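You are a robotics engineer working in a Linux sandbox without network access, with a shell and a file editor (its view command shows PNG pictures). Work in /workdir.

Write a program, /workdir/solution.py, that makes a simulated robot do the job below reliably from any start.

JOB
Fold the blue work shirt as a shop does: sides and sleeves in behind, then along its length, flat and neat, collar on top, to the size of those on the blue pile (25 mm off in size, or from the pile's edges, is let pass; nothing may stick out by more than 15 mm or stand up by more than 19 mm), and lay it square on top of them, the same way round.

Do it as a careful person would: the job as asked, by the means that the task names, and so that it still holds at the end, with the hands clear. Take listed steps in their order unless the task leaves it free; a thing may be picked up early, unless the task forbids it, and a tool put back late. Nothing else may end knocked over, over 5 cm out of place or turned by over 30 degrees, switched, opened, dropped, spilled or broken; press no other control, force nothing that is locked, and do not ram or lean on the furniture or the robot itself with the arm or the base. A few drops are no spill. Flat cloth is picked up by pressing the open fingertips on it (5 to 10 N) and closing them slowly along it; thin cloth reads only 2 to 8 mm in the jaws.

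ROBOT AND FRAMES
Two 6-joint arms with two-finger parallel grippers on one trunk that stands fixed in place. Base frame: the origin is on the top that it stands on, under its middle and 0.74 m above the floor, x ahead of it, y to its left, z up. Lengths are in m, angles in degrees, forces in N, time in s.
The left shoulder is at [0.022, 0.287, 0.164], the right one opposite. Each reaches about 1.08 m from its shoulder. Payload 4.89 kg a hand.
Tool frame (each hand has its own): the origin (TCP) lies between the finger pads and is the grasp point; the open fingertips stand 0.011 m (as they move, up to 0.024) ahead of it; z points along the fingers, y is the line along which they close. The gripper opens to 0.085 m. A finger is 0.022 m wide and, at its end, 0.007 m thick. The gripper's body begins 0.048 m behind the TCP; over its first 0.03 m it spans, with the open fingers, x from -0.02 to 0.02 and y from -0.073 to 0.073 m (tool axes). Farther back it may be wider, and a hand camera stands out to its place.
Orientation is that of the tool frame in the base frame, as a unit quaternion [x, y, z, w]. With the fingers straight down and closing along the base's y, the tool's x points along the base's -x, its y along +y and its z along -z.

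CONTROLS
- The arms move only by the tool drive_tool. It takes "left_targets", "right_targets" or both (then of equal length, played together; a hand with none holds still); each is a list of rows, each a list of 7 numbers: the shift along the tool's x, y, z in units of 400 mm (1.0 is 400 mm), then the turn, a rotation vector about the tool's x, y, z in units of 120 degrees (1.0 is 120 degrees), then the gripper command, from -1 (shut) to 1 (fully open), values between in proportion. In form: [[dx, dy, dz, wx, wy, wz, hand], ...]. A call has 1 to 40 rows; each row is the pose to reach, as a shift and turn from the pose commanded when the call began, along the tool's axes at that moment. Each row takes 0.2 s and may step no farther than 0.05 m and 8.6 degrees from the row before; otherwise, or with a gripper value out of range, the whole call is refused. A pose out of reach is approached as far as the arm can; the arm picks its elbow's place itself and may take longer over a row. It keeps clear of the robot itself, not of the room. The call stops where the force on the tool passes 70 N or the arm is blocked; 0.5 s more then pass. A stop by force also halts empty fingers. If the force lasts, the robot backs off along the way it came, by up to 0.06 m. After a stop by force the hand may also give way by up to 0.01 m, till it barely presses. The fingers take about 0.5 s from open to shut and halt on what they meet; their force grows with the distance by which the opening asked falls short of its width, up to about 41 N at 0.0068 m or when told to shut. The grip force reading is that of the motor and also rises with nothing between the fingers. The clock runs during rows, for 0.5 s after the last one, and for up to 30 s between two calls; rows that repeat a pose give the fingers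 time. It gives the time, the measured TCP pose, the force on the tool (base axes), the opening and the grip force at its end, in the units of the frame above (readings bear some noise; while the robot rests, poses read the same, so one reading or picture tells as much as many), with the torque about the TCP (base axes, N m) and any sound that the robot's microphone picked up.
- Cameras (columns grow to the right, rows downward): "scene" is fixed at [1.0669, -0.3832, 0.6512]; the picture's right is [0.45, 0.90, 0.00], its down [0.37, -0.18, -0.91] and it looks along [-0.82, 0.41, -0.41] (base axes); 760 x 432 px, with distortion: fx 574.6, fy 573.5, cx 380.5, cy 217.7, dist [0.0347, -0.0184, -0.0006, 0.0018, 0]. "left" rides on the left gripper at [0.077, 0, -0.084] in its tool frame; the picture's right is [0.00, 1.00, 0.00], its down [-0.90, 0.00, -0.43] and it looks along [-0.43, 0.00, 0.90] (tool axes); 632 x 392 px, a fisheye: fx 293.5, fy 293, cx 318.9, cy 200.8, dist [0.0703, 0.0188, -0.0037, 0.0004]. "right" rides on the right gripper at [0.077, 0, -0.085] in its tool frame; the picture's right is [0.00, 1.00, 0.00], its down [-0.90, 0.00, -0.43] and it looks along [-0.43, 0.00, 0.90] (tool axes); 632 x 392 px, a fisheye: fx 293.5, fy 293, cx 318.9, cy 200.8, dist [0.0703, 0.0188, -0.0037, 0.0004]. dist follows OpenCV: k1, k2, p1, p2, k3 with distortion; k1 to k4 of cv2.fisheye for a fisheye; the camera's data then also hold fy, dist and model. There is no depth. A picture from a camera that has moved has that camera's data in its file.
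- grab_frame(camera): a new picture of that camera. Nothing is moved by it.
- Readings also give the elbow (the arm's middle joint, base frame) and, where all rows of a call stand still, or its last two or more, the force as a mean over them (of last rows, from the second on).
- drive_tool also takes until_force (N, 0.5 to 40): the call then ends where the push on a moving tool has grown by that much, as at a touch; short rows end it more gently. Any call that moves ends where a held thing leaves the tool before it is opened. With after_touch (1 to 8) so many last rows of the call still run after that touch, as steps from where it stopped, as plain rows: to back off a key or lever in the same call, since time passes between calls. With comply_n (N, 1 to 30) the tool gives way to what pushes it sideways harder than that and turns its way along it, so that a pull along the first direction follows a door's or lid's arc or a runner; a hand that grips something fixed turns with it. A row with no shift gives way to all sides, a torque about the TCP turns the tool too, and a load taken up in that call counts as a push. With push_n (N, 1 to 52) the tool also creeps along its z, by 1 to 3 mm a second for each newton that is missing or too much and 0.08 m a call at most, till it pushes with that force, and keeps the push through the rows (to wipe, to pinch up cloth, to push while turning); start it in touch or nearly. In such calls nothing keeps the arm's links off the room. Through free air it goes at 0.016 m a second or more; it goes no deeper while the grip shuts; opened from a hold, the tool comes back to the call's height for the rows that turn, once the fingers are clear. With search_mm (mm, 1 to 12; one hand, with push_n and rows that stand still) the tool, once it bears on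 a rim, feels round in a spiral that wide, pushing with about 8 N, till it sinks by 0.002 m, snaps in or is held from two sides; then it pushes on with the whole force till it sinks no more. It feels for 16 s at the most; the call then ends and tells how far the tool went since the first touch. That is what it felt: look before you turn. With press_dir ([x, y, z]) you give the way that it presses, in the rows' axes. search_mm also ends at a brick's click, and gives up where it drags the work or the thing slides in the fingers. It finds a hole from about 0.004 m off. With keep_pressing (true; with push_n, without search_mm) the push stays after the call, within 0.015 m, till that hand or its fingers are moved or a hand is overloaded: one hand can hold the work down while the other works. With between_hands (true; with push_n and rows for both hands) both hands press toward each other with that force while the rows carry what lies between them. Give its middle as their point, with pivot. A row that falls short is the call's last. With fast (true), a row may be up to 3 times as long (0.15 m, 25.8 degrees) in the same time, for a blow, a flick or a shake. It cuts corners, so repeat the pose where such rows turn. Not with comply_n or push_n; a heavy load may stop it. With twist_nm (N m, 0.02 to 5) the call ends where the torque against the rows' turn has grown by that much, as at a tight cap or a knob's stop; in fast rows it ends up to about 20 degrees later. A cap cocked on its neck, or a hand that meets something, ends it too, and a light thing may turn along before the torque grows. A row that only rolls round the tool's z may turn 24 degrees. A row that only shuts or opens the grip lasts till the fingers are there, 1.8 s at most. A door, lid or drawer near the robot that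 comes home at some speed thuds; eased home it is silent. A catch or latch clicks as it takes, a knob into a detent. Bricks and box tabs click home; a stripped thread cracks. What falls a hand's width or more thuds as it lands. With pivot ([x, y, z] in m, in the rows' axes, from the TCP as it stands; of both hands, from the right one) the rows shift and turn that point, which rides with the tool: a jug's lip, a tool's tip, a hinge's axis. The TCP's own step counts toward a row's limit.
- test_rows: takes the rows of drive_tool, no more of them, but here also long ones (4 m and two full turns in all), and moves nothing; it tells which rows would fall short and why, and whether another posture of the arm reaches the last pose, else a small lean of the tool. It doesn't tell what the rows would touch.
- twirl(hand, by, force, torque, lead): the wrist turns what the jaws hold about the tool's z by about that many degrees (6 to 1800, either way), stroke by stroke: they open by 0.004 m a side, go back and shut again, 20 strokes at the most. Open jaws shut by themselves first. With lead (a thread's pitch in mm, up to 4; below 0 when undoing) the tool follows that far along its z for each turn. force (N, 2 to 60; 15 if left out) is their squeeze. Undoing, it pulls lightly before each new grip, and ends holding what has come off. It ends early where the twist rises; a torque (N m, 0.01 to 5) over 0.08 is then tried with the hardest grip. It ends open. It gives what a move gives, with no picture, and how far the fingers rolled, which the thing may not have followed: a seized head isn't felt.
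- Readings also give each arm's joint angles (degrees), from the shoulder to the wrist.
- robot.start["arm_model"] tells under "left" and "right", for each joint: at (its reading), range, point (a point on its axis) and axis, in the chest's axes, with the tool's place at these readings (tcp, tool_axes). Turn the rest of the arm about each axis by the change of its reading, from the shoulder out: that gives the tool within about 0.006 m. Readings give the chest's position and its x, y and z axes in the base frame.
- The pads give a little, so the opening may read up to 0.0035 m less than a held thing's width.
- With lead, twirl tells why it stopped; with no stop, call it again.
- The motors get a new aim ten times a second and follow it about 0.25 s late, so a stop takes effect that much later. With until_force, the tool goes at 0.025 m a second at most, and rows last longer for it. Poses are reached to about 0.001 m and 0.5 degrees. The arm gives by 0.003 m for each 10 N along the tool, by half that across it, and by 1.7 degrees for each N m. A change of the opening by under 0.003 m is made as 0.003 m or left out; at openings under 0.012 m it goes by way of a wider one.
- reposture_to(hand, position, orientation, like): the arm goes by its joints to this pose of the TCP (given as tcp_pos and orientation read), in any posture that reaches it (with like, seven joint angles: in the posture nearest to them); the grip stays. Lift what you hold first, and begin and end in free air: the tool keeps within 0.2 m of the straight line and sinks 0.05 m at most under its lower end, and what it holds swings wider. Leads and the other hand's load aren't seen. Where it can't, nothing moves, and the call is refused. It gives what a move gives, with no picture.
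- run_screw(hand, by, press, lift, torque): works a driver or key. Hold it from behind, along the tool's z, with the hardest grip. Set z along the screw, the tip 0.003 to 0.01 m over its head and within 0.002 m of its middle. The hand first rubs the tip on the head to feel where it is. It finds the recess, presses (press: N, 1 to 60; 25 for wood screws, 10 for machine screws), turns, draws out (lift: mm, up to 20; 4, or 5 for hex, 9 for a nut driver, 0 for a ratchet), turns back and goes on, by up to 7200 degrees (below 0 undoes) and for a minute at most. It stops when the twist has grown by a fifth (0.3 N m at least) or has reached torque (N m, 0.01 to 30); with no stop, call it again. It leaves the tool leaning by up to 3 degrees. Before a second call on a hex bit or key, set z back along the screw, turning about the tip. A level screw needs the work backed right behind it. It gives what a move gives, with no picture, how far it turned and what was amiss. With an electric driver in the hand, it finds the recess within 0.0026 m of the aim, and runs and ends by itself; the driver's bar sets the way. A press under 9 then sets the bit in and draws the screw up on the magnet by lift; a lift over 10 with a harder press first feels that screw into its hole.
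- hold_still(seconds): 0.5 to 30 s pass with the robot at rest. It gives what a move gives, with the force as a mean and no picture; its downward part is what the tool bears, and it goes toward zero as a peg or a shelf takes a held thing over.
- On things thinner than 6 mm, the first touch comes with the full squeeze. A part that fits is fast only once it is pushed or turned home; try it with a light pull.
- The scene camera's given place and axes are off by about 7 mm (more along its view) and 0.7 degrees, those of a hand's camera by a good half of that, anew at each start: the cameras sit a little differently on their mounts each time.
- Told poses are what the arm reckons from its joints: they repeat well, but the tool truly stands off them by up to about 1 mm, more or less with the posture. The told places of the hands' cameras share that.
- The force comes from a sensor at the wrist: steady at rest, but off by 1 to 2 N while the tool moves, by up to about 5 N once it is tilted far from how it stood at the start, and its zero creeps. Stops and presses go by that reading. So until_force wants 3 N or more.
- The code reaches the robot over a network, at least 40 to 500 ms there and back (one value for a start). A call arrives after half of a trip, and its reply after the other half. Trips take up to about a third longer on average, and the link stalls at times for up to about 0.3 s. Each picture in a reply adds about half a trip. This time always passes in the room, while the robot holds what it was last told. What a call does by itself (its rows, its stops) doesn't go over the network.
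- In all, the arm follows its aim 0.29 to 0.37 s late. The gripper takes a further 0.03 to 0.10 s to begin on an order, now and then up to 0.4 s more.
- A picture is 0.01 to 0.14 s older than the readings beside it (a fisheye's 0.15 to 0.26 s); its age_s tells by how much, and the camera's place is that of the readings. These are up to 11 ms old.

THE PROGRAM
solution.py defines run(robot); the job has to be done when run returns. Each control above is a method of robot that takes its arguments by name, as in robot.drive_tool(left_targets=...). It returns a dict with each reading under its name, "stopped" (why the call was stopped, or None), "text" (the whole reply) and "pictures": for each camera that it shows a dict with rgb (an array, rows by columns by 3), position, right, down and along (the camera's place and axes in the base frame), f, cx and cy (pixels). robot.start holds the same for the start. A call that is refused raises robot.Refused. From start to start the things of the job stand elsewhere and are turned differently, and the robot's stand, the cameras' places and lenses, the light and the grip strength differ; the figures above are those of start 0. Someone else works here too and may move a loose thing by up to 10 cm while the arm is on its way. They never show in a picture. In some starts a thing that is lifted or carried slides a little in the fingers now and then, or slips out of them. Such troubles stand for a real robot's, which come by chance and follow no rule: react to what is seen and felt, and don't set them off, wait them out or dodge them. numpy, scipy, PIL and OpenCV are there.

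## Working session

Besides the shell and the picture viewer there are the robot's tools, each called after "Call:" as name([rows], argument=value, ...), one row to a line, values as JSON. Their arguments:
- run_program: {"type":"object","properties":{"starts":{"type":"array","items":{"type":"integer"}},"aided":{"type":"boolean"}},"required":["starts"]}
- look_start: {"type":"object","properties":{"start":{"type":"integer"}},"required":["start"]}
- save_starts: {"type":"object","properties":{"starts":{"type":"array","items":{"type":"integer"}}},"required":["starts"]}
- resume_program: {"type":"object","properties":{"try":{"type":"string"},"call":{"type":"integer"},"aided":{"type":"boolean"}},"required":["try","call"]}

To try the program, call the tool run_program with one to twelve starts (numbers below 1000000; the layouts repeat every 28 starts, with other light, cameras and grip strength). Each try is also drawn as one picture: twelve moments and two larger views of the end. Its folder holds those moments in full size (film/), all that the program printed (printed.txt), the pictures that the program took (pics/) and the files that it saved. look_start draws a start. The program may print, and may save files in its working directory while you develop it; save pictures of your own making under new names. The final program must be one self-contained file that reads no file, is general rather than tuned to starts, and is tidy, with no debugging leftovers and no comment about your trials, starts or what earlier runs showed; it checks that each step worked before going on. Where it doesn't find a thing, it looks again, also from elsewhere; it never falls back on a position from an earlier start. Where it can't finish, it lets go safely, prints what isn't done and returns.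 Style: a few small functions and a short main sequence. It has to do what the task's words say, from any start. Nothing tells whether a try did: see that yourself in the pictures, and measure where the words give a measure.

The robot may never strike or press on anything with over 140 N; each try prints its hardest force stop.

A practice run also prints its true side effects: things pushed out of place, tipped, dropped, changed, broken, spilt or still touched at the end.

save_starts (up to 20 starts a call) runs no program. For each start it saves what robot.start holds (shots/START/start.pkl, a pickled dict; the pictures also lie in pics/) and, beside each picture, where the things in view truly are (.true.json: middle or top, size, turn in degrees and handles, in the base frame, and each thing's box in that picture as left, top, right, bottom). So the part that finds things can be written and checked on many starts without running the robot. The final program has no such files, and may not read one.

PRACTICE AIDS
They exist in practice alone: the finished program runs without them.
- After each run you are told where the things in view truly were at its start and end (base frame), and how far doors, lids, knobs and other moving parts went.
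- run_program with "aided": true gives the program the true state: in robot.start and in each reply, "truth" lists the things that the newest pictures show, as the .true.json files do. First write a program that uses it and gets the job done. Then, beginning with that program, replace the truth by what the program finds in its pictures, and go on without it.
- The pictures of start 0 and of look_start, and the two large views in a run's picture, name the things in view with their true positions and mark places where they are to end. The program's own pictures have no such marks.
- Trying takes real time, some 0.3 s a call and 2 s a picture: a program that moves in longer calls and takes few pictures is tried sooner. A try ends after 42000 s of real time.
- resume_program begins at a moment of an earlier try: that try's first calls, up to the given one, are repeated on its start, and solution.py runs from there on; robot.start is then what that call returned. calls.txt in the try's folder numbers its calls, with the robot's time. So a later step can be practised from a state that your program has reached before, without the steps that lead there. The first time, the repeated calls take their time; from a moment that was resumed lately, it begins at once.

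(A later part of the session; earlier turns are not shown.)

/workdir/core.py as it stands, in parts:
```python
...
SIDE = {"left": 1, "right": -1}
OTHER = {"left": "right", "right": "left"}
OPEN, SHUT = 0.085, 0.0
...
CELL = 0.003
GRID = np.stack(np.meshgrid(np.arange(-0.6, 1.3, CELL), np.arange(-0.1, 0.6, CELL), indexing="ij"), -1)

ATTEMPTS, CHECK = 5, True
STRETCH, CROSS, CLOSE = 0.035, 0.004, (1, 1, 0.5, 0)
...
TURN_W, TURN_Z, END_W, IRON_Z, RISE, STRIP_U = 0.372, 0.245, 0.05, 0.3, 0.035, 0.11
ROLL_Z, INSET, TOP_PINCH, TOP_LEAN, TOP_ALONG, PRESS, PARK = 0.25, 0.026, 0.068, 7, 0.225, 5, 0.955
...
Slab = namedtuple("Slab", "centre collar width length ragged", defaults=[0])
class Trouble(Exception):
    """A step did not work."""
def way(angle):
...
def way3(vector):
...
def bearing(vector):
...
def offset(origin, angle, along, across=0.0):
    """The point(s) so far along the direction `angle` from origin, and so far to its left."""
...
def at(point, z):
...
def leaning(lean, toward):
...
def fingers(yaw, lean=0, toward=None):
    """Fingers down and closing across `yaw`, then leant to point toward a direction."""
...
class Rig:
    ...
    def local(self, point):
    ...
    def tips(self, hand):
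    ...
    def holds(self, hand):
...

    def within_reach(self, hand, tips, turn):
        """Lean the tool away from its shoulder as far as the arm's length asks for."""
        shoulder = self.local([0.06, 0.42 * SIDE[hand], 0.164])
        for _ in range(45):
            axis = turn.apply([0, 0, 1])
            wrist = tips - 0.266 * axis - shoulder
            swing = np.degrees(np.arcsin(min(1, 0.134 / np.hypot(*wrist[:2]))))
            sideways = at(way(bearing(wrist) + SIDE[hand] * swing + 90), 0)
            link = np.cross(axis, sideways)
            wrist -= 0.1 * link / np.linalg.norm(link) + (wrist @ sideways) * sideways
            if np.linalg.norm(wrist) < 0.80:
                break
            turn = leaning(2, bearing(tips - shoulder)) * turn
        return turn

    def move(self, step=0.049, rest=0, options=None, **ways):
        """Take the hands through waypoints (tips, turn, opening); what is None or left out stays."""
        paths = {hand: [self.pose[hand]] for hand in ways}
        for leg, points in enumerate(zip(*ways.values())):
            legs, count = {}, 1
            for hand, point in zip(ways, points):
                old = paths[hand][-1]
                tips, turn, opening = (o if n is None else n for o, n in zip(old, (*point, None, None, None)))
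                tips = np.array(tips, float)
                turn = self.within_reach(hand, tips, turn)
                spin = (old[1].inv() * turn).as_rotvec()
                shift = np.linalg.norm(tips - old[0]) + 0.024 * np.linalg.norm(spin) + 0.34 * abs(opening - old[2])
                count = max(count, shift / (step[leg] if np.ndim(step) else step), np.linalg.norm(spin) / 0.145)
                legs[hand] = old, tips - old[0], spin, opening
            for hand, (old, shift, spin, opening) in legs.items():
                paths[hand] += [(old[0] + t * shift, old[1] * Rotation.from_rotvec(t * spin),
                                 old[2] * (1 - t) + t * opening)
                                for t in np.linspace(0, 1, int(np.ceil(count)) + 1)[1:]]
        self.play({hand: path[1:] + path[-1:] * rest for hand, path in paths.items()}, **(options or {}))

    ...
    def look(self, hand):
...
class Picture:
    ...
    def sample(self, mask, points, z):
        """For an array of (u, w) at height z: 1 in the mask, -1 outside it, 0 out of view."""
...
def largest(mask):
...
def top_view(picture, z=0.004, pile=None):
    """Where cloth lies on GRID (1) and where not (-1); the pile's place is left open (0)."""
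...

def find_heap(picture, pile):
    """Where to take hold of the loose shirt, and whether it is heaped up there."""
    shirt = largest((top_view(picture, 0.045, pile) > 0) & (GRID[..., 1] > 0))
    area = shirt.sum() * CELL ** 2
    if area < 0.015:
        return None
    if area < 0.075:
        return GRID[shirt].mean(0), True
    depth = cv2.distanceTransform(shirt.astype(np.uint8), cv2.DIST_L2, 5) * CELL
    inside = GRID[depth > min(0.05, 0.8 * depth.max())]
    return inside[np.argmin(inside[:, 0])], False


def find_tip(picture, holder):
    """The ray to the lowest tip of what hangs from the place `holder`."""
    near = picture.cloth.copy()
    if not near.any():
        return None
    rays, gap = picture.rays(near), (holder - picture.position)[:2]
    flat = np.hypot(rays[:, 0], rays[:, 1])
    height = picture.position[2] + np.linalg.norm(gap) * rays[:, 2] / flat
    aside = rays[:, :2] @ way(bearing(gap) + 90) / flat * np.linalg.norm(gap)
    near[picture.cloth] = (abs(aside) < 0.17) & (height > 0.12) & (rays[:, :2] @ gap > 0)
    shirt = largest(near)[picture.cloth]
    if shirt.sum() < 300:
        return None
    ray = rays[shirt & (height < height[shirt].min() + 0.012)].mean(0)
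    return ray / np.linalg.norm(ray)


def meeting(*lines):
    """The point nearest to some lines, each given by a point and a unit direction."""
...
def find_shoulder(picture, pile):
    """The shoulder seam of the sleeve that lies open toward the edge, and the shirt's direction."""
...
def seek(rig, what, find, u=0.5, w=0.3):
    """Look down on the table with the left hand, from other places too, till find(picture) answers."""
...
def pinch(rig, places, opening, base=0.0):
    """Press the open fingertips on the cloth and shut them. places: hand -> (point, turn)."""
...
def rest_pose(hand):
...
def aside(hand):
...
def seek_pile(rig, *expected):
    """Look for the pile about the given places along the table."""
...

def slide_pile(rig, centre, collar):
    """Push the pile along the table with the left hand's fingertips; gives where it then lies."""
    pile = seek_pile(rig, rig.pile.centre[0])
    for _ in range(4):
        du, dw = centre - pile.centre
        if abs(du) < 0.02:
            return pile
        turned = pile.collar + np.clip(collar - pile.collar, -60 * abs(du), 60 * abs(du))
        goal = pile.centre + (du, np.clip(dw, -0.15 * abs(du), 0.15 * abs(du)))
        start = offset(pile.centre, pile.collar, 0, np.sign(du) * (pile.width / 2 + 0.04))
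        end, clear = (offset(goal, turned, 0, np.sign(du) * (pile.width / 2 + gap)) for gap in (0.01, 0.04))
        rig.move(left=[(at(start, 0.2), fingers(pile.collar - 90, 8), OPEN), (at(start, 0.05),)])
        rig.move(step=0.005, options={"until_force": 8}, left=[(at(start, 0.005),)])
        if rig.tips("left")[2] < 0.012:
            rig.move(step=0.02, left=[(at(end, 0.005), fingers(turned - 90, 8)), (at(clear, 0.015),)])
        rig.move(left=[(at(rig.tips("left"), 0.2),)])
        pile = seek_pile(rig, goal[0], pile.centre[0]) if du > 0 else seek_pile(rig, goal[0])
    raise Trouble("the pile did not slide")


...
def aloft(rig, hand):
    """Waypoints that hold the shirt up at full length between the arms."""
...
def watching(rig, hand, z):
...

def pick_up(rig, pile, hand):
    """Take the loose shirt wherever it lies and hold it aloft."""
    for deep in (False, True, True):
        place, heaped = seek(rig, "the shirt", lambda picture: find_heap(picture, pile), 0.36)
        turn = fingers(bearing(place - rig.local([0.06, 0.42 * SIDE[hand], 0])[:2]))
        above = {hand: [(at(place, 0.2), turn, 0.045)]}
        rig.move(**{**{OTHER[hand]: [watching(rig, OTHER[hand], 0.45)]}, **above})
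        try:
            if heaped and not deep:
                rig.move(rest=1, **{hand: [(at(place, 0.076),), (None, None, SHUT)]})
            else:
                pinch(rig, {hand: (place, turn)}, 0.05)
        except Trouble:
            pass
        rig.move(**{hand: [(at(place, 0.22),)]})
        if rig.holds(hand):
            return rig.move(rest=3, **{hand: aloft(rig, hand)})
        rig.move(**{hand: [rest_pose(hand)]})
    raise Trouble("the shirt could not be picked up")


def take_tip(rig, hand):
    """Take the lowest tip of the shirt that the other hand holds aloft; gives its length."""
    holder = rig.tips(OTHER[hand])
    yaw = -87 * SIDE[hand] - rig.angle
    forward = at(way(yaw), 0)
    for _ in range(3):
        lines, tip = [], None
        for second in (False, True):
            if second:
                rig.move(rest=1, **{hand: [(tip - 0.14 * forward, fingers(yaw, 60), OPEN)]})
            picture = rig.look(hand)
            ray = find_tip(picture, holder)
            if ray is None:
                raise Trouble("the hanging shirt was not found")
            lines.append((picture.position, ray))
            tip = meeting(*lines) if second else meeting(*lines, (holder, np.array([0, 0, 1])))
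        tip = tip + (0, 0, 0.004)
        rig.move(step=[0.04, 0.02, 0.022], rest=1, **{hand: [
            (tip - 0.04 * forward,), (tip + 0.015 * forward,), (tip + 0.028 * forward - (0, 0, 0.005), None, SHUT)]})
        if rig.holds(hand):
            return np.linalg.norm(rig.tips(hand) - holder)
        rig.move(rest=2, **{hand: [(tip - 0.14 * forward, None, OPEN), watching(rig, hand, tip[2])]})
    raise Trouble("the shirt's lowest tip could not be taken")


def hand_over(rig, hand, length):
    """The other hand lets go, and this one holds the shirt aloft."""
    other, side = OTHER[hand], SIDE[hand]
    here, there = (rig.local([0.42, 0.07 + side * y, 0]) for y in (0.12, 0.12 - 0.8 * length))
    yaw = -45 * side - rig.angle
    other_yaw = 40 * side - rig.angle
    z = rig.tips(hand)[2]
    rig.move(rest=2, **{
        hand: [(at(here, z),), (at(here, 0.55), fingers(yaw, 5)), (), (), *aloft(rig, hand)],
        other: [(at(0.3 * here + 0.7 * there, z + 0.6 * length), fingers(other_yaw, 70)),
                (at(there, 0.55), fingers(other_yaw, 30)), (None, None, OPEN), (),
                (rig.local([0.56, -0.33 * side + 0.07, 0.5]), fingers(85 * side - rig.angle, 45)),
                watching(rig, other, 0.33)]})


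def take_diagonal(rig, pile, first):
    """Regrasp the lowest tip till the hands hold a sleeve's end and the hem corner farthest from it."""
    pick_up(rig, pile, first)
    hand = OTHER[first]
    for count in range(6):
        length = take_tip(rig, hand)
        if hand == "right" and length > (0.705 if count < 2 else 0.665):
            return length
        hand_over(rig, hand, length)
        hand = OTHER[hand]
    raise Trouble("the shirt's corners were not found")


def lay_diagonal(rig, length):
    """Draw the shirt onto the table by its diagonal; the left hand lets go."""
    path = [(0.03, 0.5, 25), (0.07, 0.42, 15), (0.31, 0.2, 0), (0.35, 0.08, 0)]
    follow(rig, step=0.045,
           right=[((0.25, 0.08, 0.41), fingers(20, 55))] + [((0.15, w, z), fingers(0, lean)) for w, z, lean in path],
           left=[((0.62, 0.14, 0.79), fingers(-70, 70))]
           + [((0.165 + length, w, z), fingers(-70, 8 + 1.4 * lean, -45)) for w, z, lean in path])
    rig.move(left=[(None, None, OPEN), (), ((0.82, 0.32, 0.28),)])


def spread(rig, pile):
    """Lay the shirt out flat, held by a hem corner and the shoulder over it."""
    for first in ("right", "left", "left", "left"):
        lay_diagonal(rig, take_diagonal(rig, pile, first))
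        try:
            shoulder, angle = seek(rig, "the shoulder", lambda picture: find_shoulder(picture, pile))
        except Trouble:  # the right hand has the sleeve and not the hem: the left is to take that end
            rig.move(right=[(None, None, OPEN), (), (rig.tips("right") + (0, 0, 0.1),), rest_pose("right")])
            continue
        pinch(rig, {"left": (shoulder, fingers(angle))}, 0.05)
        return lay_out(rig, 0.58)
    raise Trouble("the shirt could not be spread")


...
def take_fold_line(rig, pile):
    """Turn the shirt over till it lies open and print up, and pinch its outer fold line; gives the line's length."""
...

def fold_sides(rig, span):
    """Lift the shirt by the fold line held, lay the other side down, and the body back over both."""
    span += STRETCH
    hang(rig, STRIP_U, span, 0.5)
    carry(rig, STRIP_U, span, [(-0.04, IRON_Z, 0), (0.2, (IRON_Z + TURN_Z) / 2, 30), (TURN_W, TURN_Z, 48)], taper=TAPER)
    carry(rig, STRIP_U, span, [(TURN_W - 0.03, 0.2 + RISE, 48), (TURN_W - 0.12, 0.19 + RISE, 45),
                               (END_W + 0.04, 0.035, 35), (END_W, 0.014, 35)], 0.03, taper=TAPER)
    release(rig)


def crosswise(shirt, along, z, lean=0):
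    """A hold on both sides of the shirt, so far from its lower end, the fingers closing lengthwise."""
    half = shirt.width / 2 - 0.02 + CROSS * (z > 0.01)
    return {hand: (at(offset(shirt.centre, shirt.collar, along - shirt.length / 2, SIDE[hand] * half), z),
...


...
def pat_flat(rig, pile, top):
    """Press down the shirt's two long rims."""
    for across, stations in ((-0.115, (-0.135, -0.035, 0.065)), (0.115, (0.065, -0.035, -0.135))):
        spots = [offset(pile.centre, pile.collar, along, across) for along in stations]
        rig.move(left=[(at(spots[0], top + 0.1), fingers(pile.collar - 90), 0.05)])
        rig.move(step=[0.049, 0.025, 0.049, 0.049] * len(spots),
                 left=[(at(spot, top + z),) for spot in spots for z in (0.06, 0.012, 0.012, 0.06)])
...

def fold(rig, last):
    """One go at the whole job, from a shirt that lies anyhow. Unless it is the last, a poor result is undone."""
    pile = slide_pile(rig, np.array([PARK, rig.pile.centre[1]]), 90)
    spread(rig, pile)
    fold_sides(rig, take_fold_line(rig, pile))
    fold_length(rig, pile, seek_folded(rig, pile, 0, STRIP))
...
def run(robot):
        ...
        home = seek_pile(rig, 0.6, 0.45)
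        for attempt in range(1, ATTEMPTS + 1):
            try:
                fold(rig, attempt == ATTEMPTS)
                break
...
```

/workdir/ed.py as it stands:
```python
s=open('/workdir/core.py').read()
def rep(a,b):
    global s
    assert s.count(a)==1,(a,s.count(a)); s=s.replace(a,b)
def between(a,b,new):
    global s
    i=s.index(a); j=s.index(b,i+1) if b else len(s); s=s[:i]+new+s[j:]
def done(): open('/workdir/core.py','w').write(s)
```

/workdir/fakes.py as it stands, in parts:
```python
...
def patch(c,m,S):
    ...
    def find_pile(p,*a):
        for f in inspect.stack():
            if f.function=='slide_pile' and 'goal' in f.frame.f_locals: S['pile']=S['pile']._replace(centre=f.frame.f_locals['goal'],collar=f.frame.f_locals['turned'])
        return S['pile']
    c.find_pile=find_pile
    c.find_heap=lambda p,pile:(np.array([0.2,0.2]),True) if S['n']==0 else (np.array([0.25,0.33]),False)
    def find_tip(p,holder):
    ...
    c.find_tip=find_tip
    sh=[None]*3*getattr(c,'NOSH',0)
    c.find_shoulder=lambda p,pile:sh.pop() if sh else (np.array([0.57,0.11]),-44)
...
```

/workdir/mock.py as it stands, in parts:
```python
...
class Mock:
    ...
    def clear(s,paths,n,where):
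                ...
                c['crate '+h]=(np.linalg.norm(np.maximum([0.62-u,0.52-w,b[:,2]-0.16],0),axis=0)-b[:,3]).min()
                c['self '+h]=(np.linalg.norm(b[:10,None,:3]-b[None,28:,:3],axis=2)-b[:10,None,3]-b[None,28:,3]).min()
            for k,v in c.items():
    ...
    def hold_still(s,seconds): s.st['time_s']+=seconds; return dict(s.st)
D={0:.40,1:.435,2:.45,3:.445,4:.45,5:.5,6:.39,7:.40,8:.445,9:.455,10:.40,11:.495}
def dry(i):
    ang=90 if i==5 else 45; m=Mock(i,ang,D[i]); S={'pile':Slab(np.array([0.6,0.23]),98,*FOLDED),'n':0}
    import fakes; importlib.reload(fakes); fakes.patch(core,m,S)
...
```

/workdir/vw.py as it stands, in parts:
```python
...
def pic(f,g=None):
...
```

View /workdir/v/a.png

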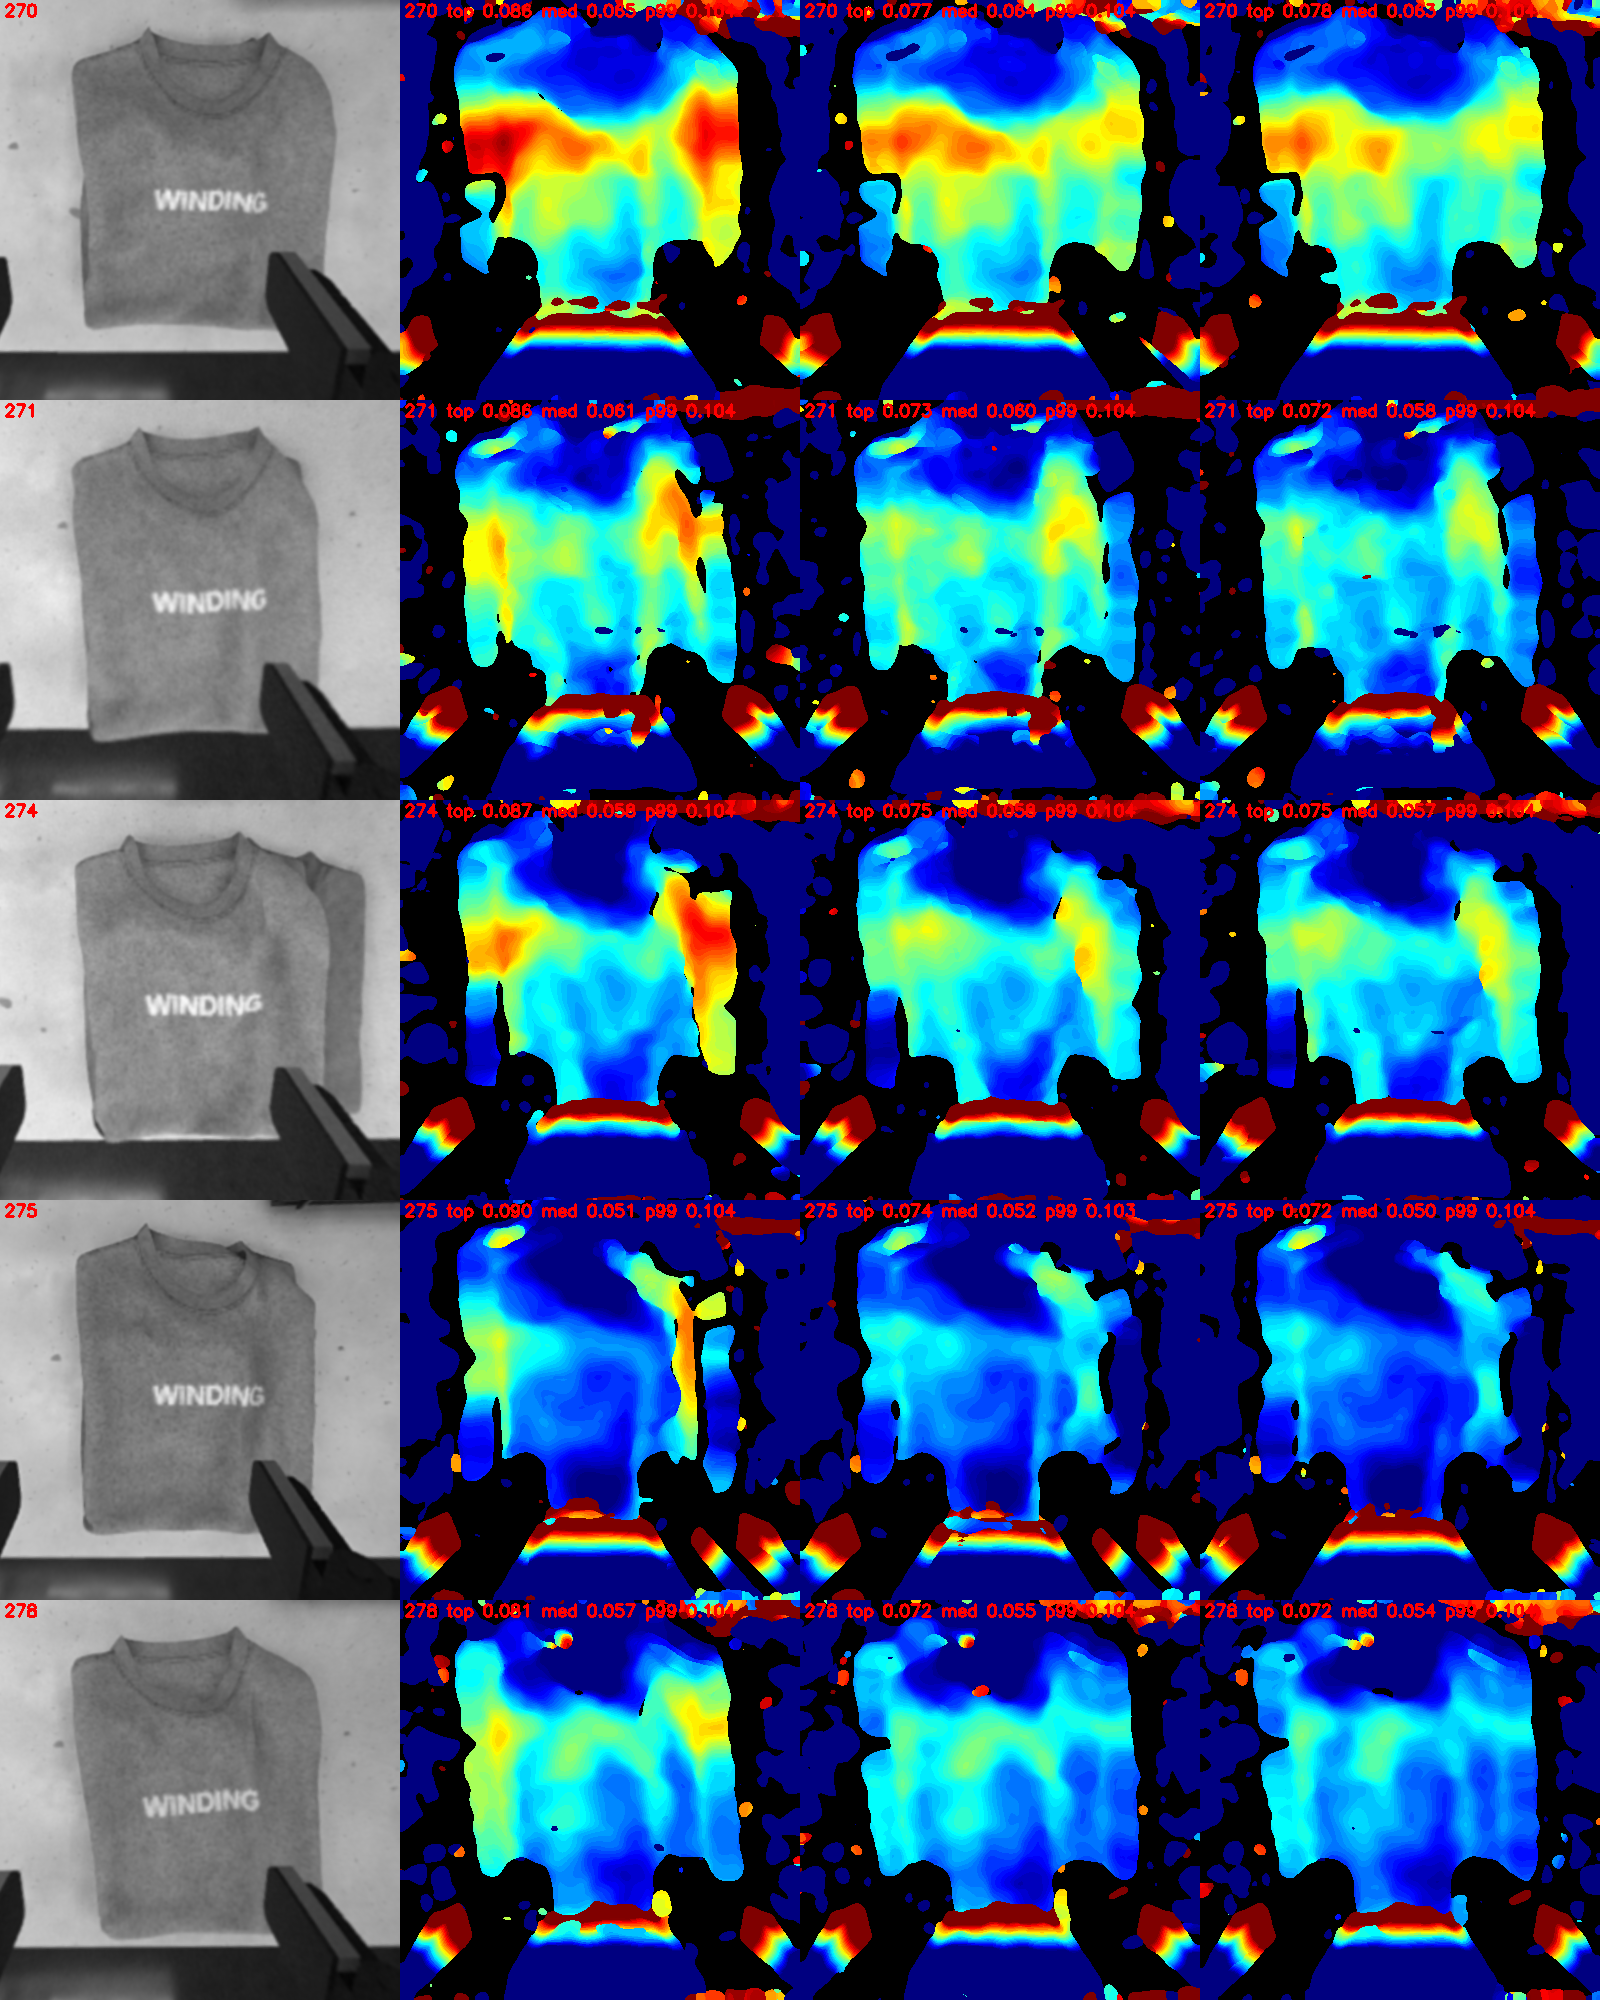

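```bash
cd /workdir && cat > e.py <<'EOF'
from ed import *
between('    def within_reach','    def move(','''    def shoulder(self, hand):
        return self.local([0.06, 0.42 * SIDE[hand], 0.164])

    def reaches(self, hand, tips, turn):
        axis = turn.apply([0, 0, 1])
        wrist = tips - 0.266 * axis - self.shoulder(hand)
        swing = np.degrees(np.arcsin(min(1, 0.134 / np.hypot(*wrist[:2]))))
        sideways = at(way(bearing(wrist) + SIDE[hand] * swing + 90), 0)
        return np.linalg.norm(wrist - 0.1 * way3(np.cross(axis, sideways)) - (wrist @ sideways) * sideways) < 0.80

    def within_reach(self, hand, tips, turn):
        """Lean the tool away from its shoulder as far as the arm's length asks for."""
        turns = (leaning(lean, bearing(tips - self.shoulder(hand))) * turn for lean in range(0, 90, 2))
        return next((leant for leant in turns if self.reaches(hand, tips, leant)), turn)

''')
between('def find_heap','def find_tip','''def find_parking(picture):
    """The u to which the pile can be pushed out of the way: within reach, and safe from the table's end."""
    floor = picture.sample(picture.floor, GRID, 0)[:, abs(GRID[0, :, 1] - 0.2) < 0.15] > 0
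    beyond = GRID[(floor.mean(1) > 0.5) & (GRID[:, 0, 0] > 0.5), 0, 0]
    return np.min(beyond - 0.066, initial=PARK)


def find_hold(picture, pile):
    """Where to take up the loose shirt, with which hand, and whether it is heaped up there.

    Unless it is, that is its outermost corner: a sleeve, for the left hand, lies farther out than the hem.
    """
    heap, flat = (largest((top_view(picture, z, pile) > 0) & (GRID[..., 1] > 0.005)) for z in (0.045, 0.004))
    inside = GRID[cv2.distanceTransform(flat.astype(np.uint8), cv2.DIST_L2, 5) * CELL > 0.022]
    if len(inside) * CELL ** 2 < 0.005:
        return None
    middle = GRID[heap].mean(0)
    if np.linalg.norm(GRID[heap] - middle, axis=1).max() < 0.21:
        return middle, "left" if middle[0] > 0.65 else "right", True
    corner = inside[np.argmax(inside @ way(-78))]
    return corner, "left" if corner[1] < 0.145 or corner[0] > 0.72 else "right", False


''')
rep('''def slide_pile(rig, centre, collar):''','''def pushing(rig, pile, sense, gap):
    """The left fingertips, level with each other, behind the pile for a push along u in the given sense."""
    place = offset(pile.centre, pile.collar, 0, sense * (pile.width / 2 + gap))
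    turns = [fingers(pile.collar - 90, lean) for lean in np.arange(8 * sense, 40, 2)]
    return place, next((turn for turn in turns if rig.reaches("left", at(place, 0.02), turn)), turns[-1])


def slide_pile(rig, centre, collar):''')
between('        turned = pile.collar + np.clip','    raise Trouble("the pile did not slide")','''        goal = pile._replace(centre=pile.centre + (du, np.clip(dw, -0.15 * abs(du), 0.15 * abs(du))),
                             collar=pile.collar + np.clip(collar - pile.collar, -60 * abs(du), 60 * abs(du)))
        (start, turn), (end, turned) = pushing(rig, pile, np.sign(du), 0.035), pushing(rig, goal, np.sign(du), 0.01)
        rig.move(left=[(at(start, 0.2), turn, OPEN), (at(start, 0.05), turn)])
        rig.move(step=0.005, options={"until_force": 8}, left=[(at(start, 0.007), turn)])
        if rig.tips("left")[2] < 0.013:
            rig.move(step=0.02, left=[(at(end, 0.006), turned), (at(end - (0.03 * np.sign(du), 0), 0.015),)])
        rig.move(left=[(at(rig.tips("left"), 0.2),)])
        pile = seek_pile(rig, goal.centre[0], pile.centre[0])
''')
between('def pick_up','def take_tip','''def pick_up(rig, pile):
    """Take the loose shirt wherever it lies and hold it aloft; gives the hand that has it."""
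    for deep in (False, True, True):
        place, hand, heaped = seek(rig, "the shirt", lambda picture: find_hold(picture, pile), 0.36)
        turn = fingers(bearing(place - rig.shoulder(hand)[:2]))
        other = aside(OTHER[hand]) if (place[0] - 0.45) * SIDE[hand] < 0 else watching(rig, OTHER[hand], 0.45)
        rig.move(**{hand: [(at(place, 0.2), turn, 0.045)], OTHER[hand]: [other]})
        try:
            if heaped and not deep:
                rig.move(rest=1, **{hand: [(at(place, 0.076),), (None, None, SHUT)]})
            else:
                pinch(rig, {hand: (place, turn)}, 0.05)
        except Trouble:
            pass
        rig.move(**{hand: [(at(place, 0.22),)]})
        if rig.holds(hand):
            rig.move(rest=3, **{hand: aloft(rig, hand), OTHER[hand]: [(), watching(rig, OTHER[hand], 0.45)]})
            return hand
        rig.move(**{hand: [rest_pose(hand)]})
    raise Trouble("the shirt could not be picked up")


def sight_tip(rig, hand):
    """The line from this hand's camera to the lowest tip of what the other hand holds."""
    for _ in range(3):
        picture = rig.look(hand)
        ray = find_tip(picture, rig.tips(OTHER[hand]))
        if ray is not None:
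            return picture.position, ray
        rig.move(rest=1, **{hand: [watching(rig, hand, min(rig.tips(hand)[2] + 0.15, 0.62))]})
    raise Trouble("the hanging shirt was not found")


''')
between('        lines, tip = [], None','        rig.move(step=[0.04, 0.02, 0.022]','''        first = sight_tip(rig, hand)
        tip = meeting(first, (holder, np.array([0, 0, 1])))
        rig.move(rest=1, **{hand: [(tip - 0.14 * forward, fingers(yaw, 60), OPEN)]})
        tip = meeting(first, sight_tip(rig, hand)) + (0, 0, 0.004)
''')
rep('''    here, there = (rig.local([0.42, 0.07 + side * y, 0]) for y in (0.12, 0.12 - 0.8 * length))
''','''    here = rig.local([0.42, 0.07 + 0.12 * side, 0])[:2]
    there = offset(here, (-90 if hand == "left" else 62) - rig.angle, 0.8 * length)
''')
rep('def take_diagonal(rig, pile, first):','def take_diagonal(rig, pile):')
between('    pick_up(rig, pile, first)','            return length','''    hand = OTHER[pick_up(rig, pile)]
    for enough in (0.705, 0.705, 0.665, 0.665, 0.56, 0.56):
        length = take_tip(rig, hand)
        if hand == "right" and length > enough:
''')
rep('((0.165 + length, w, z)','((0.165 + min(length, 0.765), w, z)')
between('    for first in ("right"','            rig.move(right=[(None, None, OPEN)','''    for _ in range(4):
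        lay_diagonal(rig, take_diagonal(rig, pile))
        try:
            shoulder, angle = seek(rig, "the shoulder", lambda picture: find_shoulder(picture, pile))
        except Trouble:  # the sleeve is hidden, or the right hand has it and not the hem
''')
rep('def fold_sides(rig, span):','def fold_sides(rig, u, span):')
s0=__import__('ed'); i=s0.s.index('def fold_sides'); j=s0.s.index('def crosswise'); s0.s=s0.s[:i]+s0.s[i:j].replace('STRIP_U','u')+s0.s[j:]
rep('fold_sides(rig, take_fold_line(rig, pile))','fold_sides(rig, min(STRIP_U, pile.centre[0] - 0.83), take_fold_line(rig, pile))')
rep('def fold(rig, last):','def fold(rig, parking, last):')
rep('np.array([PARK, rig.pile.centre[1]])','np.array([parking, rig.pile.centre[1]])')
rep('''        for attempt in range(1''','''        parking = seek(rig, "the table", find_parking, 0.6)
        for attempt in range(1''')
rep('fold(rig, attempt == ATTEMPTS)','fold(rig, parking, attempt == ATTEMPTS)')
rep('ATTEMPTS, CHECK = 5, True','ATTEMPTS, CHECK = 4, True')
between('    for across, stations in','        rig.move(left=[(at(spots[0]','''    rim = np.array([(-0.135, 0.115), (-0.035, 0.11), (0.065, 0.115), (0.045, 0.08)])
    for side in (-1, 1):
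        spots = offset(pile.centre, pile.collar, *(rim[::-side] * (1, side)).T)
''')
done()
EOF
python e.py; python - <<'EOF'
s=open('/workdir/fakes.py').read()
s=s.replace("S['pile']=S['pile']._replace(centre=f.frame.f_locals['goal'],collar=f.frame.f_locals['turned'])","S['pile']=f.frame.f_locals['goal']")
i=s.index('    c.find_heap'); j=s.index('    sh=[None]')
s=s[:i]+'''    H=list(getattr(c,'HOLDS',[])); LEN=list(getattr(c,'LENS',[0.48]))
    c.find_hold=lambda p,pile:(np.array(H[0][0]),)+H.pop(0)[1:] if H else (np.array([0.2,0.2]),'right',True)
    c.find_parking=lambda p:0.955
    def find_tip(p,holder):
        S['n']+=1; k=(S['n']-1)//2; r=holder+[0.03,0.03,-(LEN[k] if k<len(LEN) else 0.75)]-p.position; return r/np.linalg.norm(r)
    c.find_tip=find_tip
'''+s[j:]
open('/workdir/fakes.py','w').write(s)
s=open('/workdir/mock.py').read()
s=s.replace("                c['self '","                c['rail '+h]=(np.hypot(np.maximum(0.86-w,0),np.maximum(0.75-b[:,2],0))-b[:,3]).min()\n                c['self '")
s=s.replace("11:.495}","11:.495,15:.51,22:.39}").replace("np.array([0.6,0.23]),98","np.array([getattr(core,'HOME',0.6),0.23]),98")
open('/workdir/mock.py','w').write(s)
EOF
python - <<'EOF'
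from vw import *
import core
for d in sorted(glob.glob('runs/02[0-3]*')):
    f=sorted(glob.glob(d+'/*spread_left.pkl'))[0]; q=pic(f); pile=core.Slab(np.array([0.95,0.23]),90,*core.FOLDED)
    heap=core.largest((core.top_view(q,0.045,pile)>0)&(GRID[...,1]>0.005)); m=GRID[heap].mean(0)
    e=pic(sorted(glob.glob(d+'/*seek_pile_left.pkl'))[0])
    print(d[5:],'d %.3f'%np.linalg.norm(q.g.origin),core.find_hold(q,pile),np.linalg.norm(GRID[heap]-m,axis=1).max().round(3),core.find_parking(e).round(3))
for f in ['022_start233/040','022_start233/070','022_start233/095','022_start234/045','022_start234/071','023_start266/149','023_start274/180','023_start272/073']:
    q=pic(f'runs/{f}_spread_left.pkl'); t=[t for t in q.truth if t['name']=='blue work shirt'][0]; h=core.find_hold(q,pile)
    print(f,h,np.linalg.norm(q.g.local(t['own_corners'])[:,:2]-h[0],axis=1).round(2))
EOF
K="HOME=0.46" python mock.py 6 15 | cut -c1-200;  K="NOSH=3,HOLDS=[((0.35,0.2),'right',True),((0.68,0.18),'right',False),((0.45,0.03),'left',False),((0.3,0.05),'left',False)],LENS=[0.3,0.7,0.75,0.66,0.78,0.8,0.8,0.75,0.3,0.7,0.75]" python mock.py 6 15 | cut -c1-200
```

```text
NEAR fold:747>spread:625>lay_out:632>carry:449>follow:438 {'pole right': (0.015, 21)} of 22
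NEAR fold:747>spread:625>lay_out:633>release:433 {'pole right': (0.018, 3)} of 21
NEAR fold:749>fold_length:672>follow:438 {'pole left': (0.016, 35)} of 36
NEAR fold:749>fold_length:673>release:433 {'pole left': (0.018, 1)} of 21
start 6 calls 75 time 239 {'survey': 4, 'seek_pile>seek': 2, 'seek': 1, 'fold>slide_pile': 40, 'fold>spread': 64, 'fold>take_fold_line': 7, 'fold>fold_sides': 18, 'fold>seek_folded': 5, 'fold>fold_len
start 15 calls 75 time 240 {'survey': 4, 'seek_pile>seek': 2, 'seek': 1, 'fold>slide_pile': 40, 'fold>spread': 65, 'fold>take_fold_line': 7, 'fold>fold_sides': 19, 'fold>seek_folded': 5, 'fold>fold_le
BAD fold:747>spread:618>take_diagonal:600>hand_over:585 right [(9, 'jump', array([-11.,  -2.,  -4., -33.,  -3., -29.]))] 1 of 36
NEAR fold:747>spread:625>lay_out:632>carry:449>follow:438 {'pole right': (0.015, 21)} of 22
NEAR fold:747>spread:625>lay_out:633>release:433 {'pole right': (0.018, 3)} of 21
NEAR fold:749>fold_length:672>follow:438 {'pole left': (0.016, 35)} of 36
NEAR fold:749>fold_length:673>release:433 {'pole left': (0.018, 1)} of 21
start 6 calls 138 time 450 {'survey': 4, 'seek_pile>seek': 2, 'seek': 1, 'fold>slide_pile': 38, 'fold>spread': 277, 'fold>take_fold_line': 7, 'fold>fold_sides': 18, 'fold>seek_folded': 5, 'fold>fold_l
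BAD fold:747>spread:618>take_diagonal:600>hand_over:585 right [(9, 'jump', array([-11.,  -2.,  -4., -33.,  -3., -29.]))] 1 of 36
NEAR fold:747>spread:618>take_diagonal:595>pick_up:540 {'arms w2-fingers': (0.019, 5)} of 5
start 15 calls 138 time 451 {'survey': 4, 'seek_pile>seek': 2, 'seek': 1, 'fold>slide_pile': 38, 'fold>spread': 277, 'fold>take_fold_line': 7, 'fold>fold_sides': 19, 'fold>seek_folded': 5, 'fold>fold_Traceback (most recent call last):
  File "<stdin>", line 6, in <module>
IndexError: list index out of range
```

```bash
cd /workdir && ls && wc -l core.py dev.py lanes.py && cat mk.sh && cat lanes.py
```

```text
core.py
core_v1.py
core_v2.py
core_v3.py
core_v4.py
core_v5.py
dev.py
e.py
e1.py
e2.py
e3.py
e4.py
e5.py
e6.py
e7.py
e8.py
ed.py
fakes.py
faults.py
fin.py
hg.py
kin.py
lanes.py
lib.py
lib2.py
meas.py
mk.sh
mock.py
montage.py
o1.py
ov.py
pics
pk.py
pk2.py
pl.py
pv.sh
runs
s1.py
s2.py
scan.py
shots
sm.py
solution.py
st.py
start0
t1.py
t10.py
t11.py
t12.py
t2.py
t3.py
t4.py
t5.py
t6.py
t7.py
t8.py
t9.py
uv.py
uv2.py
v
vt.py
vw.py
x1.py
x2.py
zoom.py
  779 core.py
  110 dev.py
    7 lanes.py
  896 total
#!/bin/bash
cat core.py dev.py lanes.py > solution.py; python -c "import solution"
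GRID9 = [(al, ac) for ac in (-0.05, 0.05) for al in (0.09, 0.02, -0.06, -0.16)]
COMMON = dict(SCENE=(), ATTEMPTS=2, EXTRA=GRID9)
LANES = {
    266: dict(FAIL_OVER=1, EXTRA=()),
    267: dict(FAIL_PACKET=1, EXTRA=()),
    268: dict(FAIL_STRIP=1, EXTRA=()),
}
```

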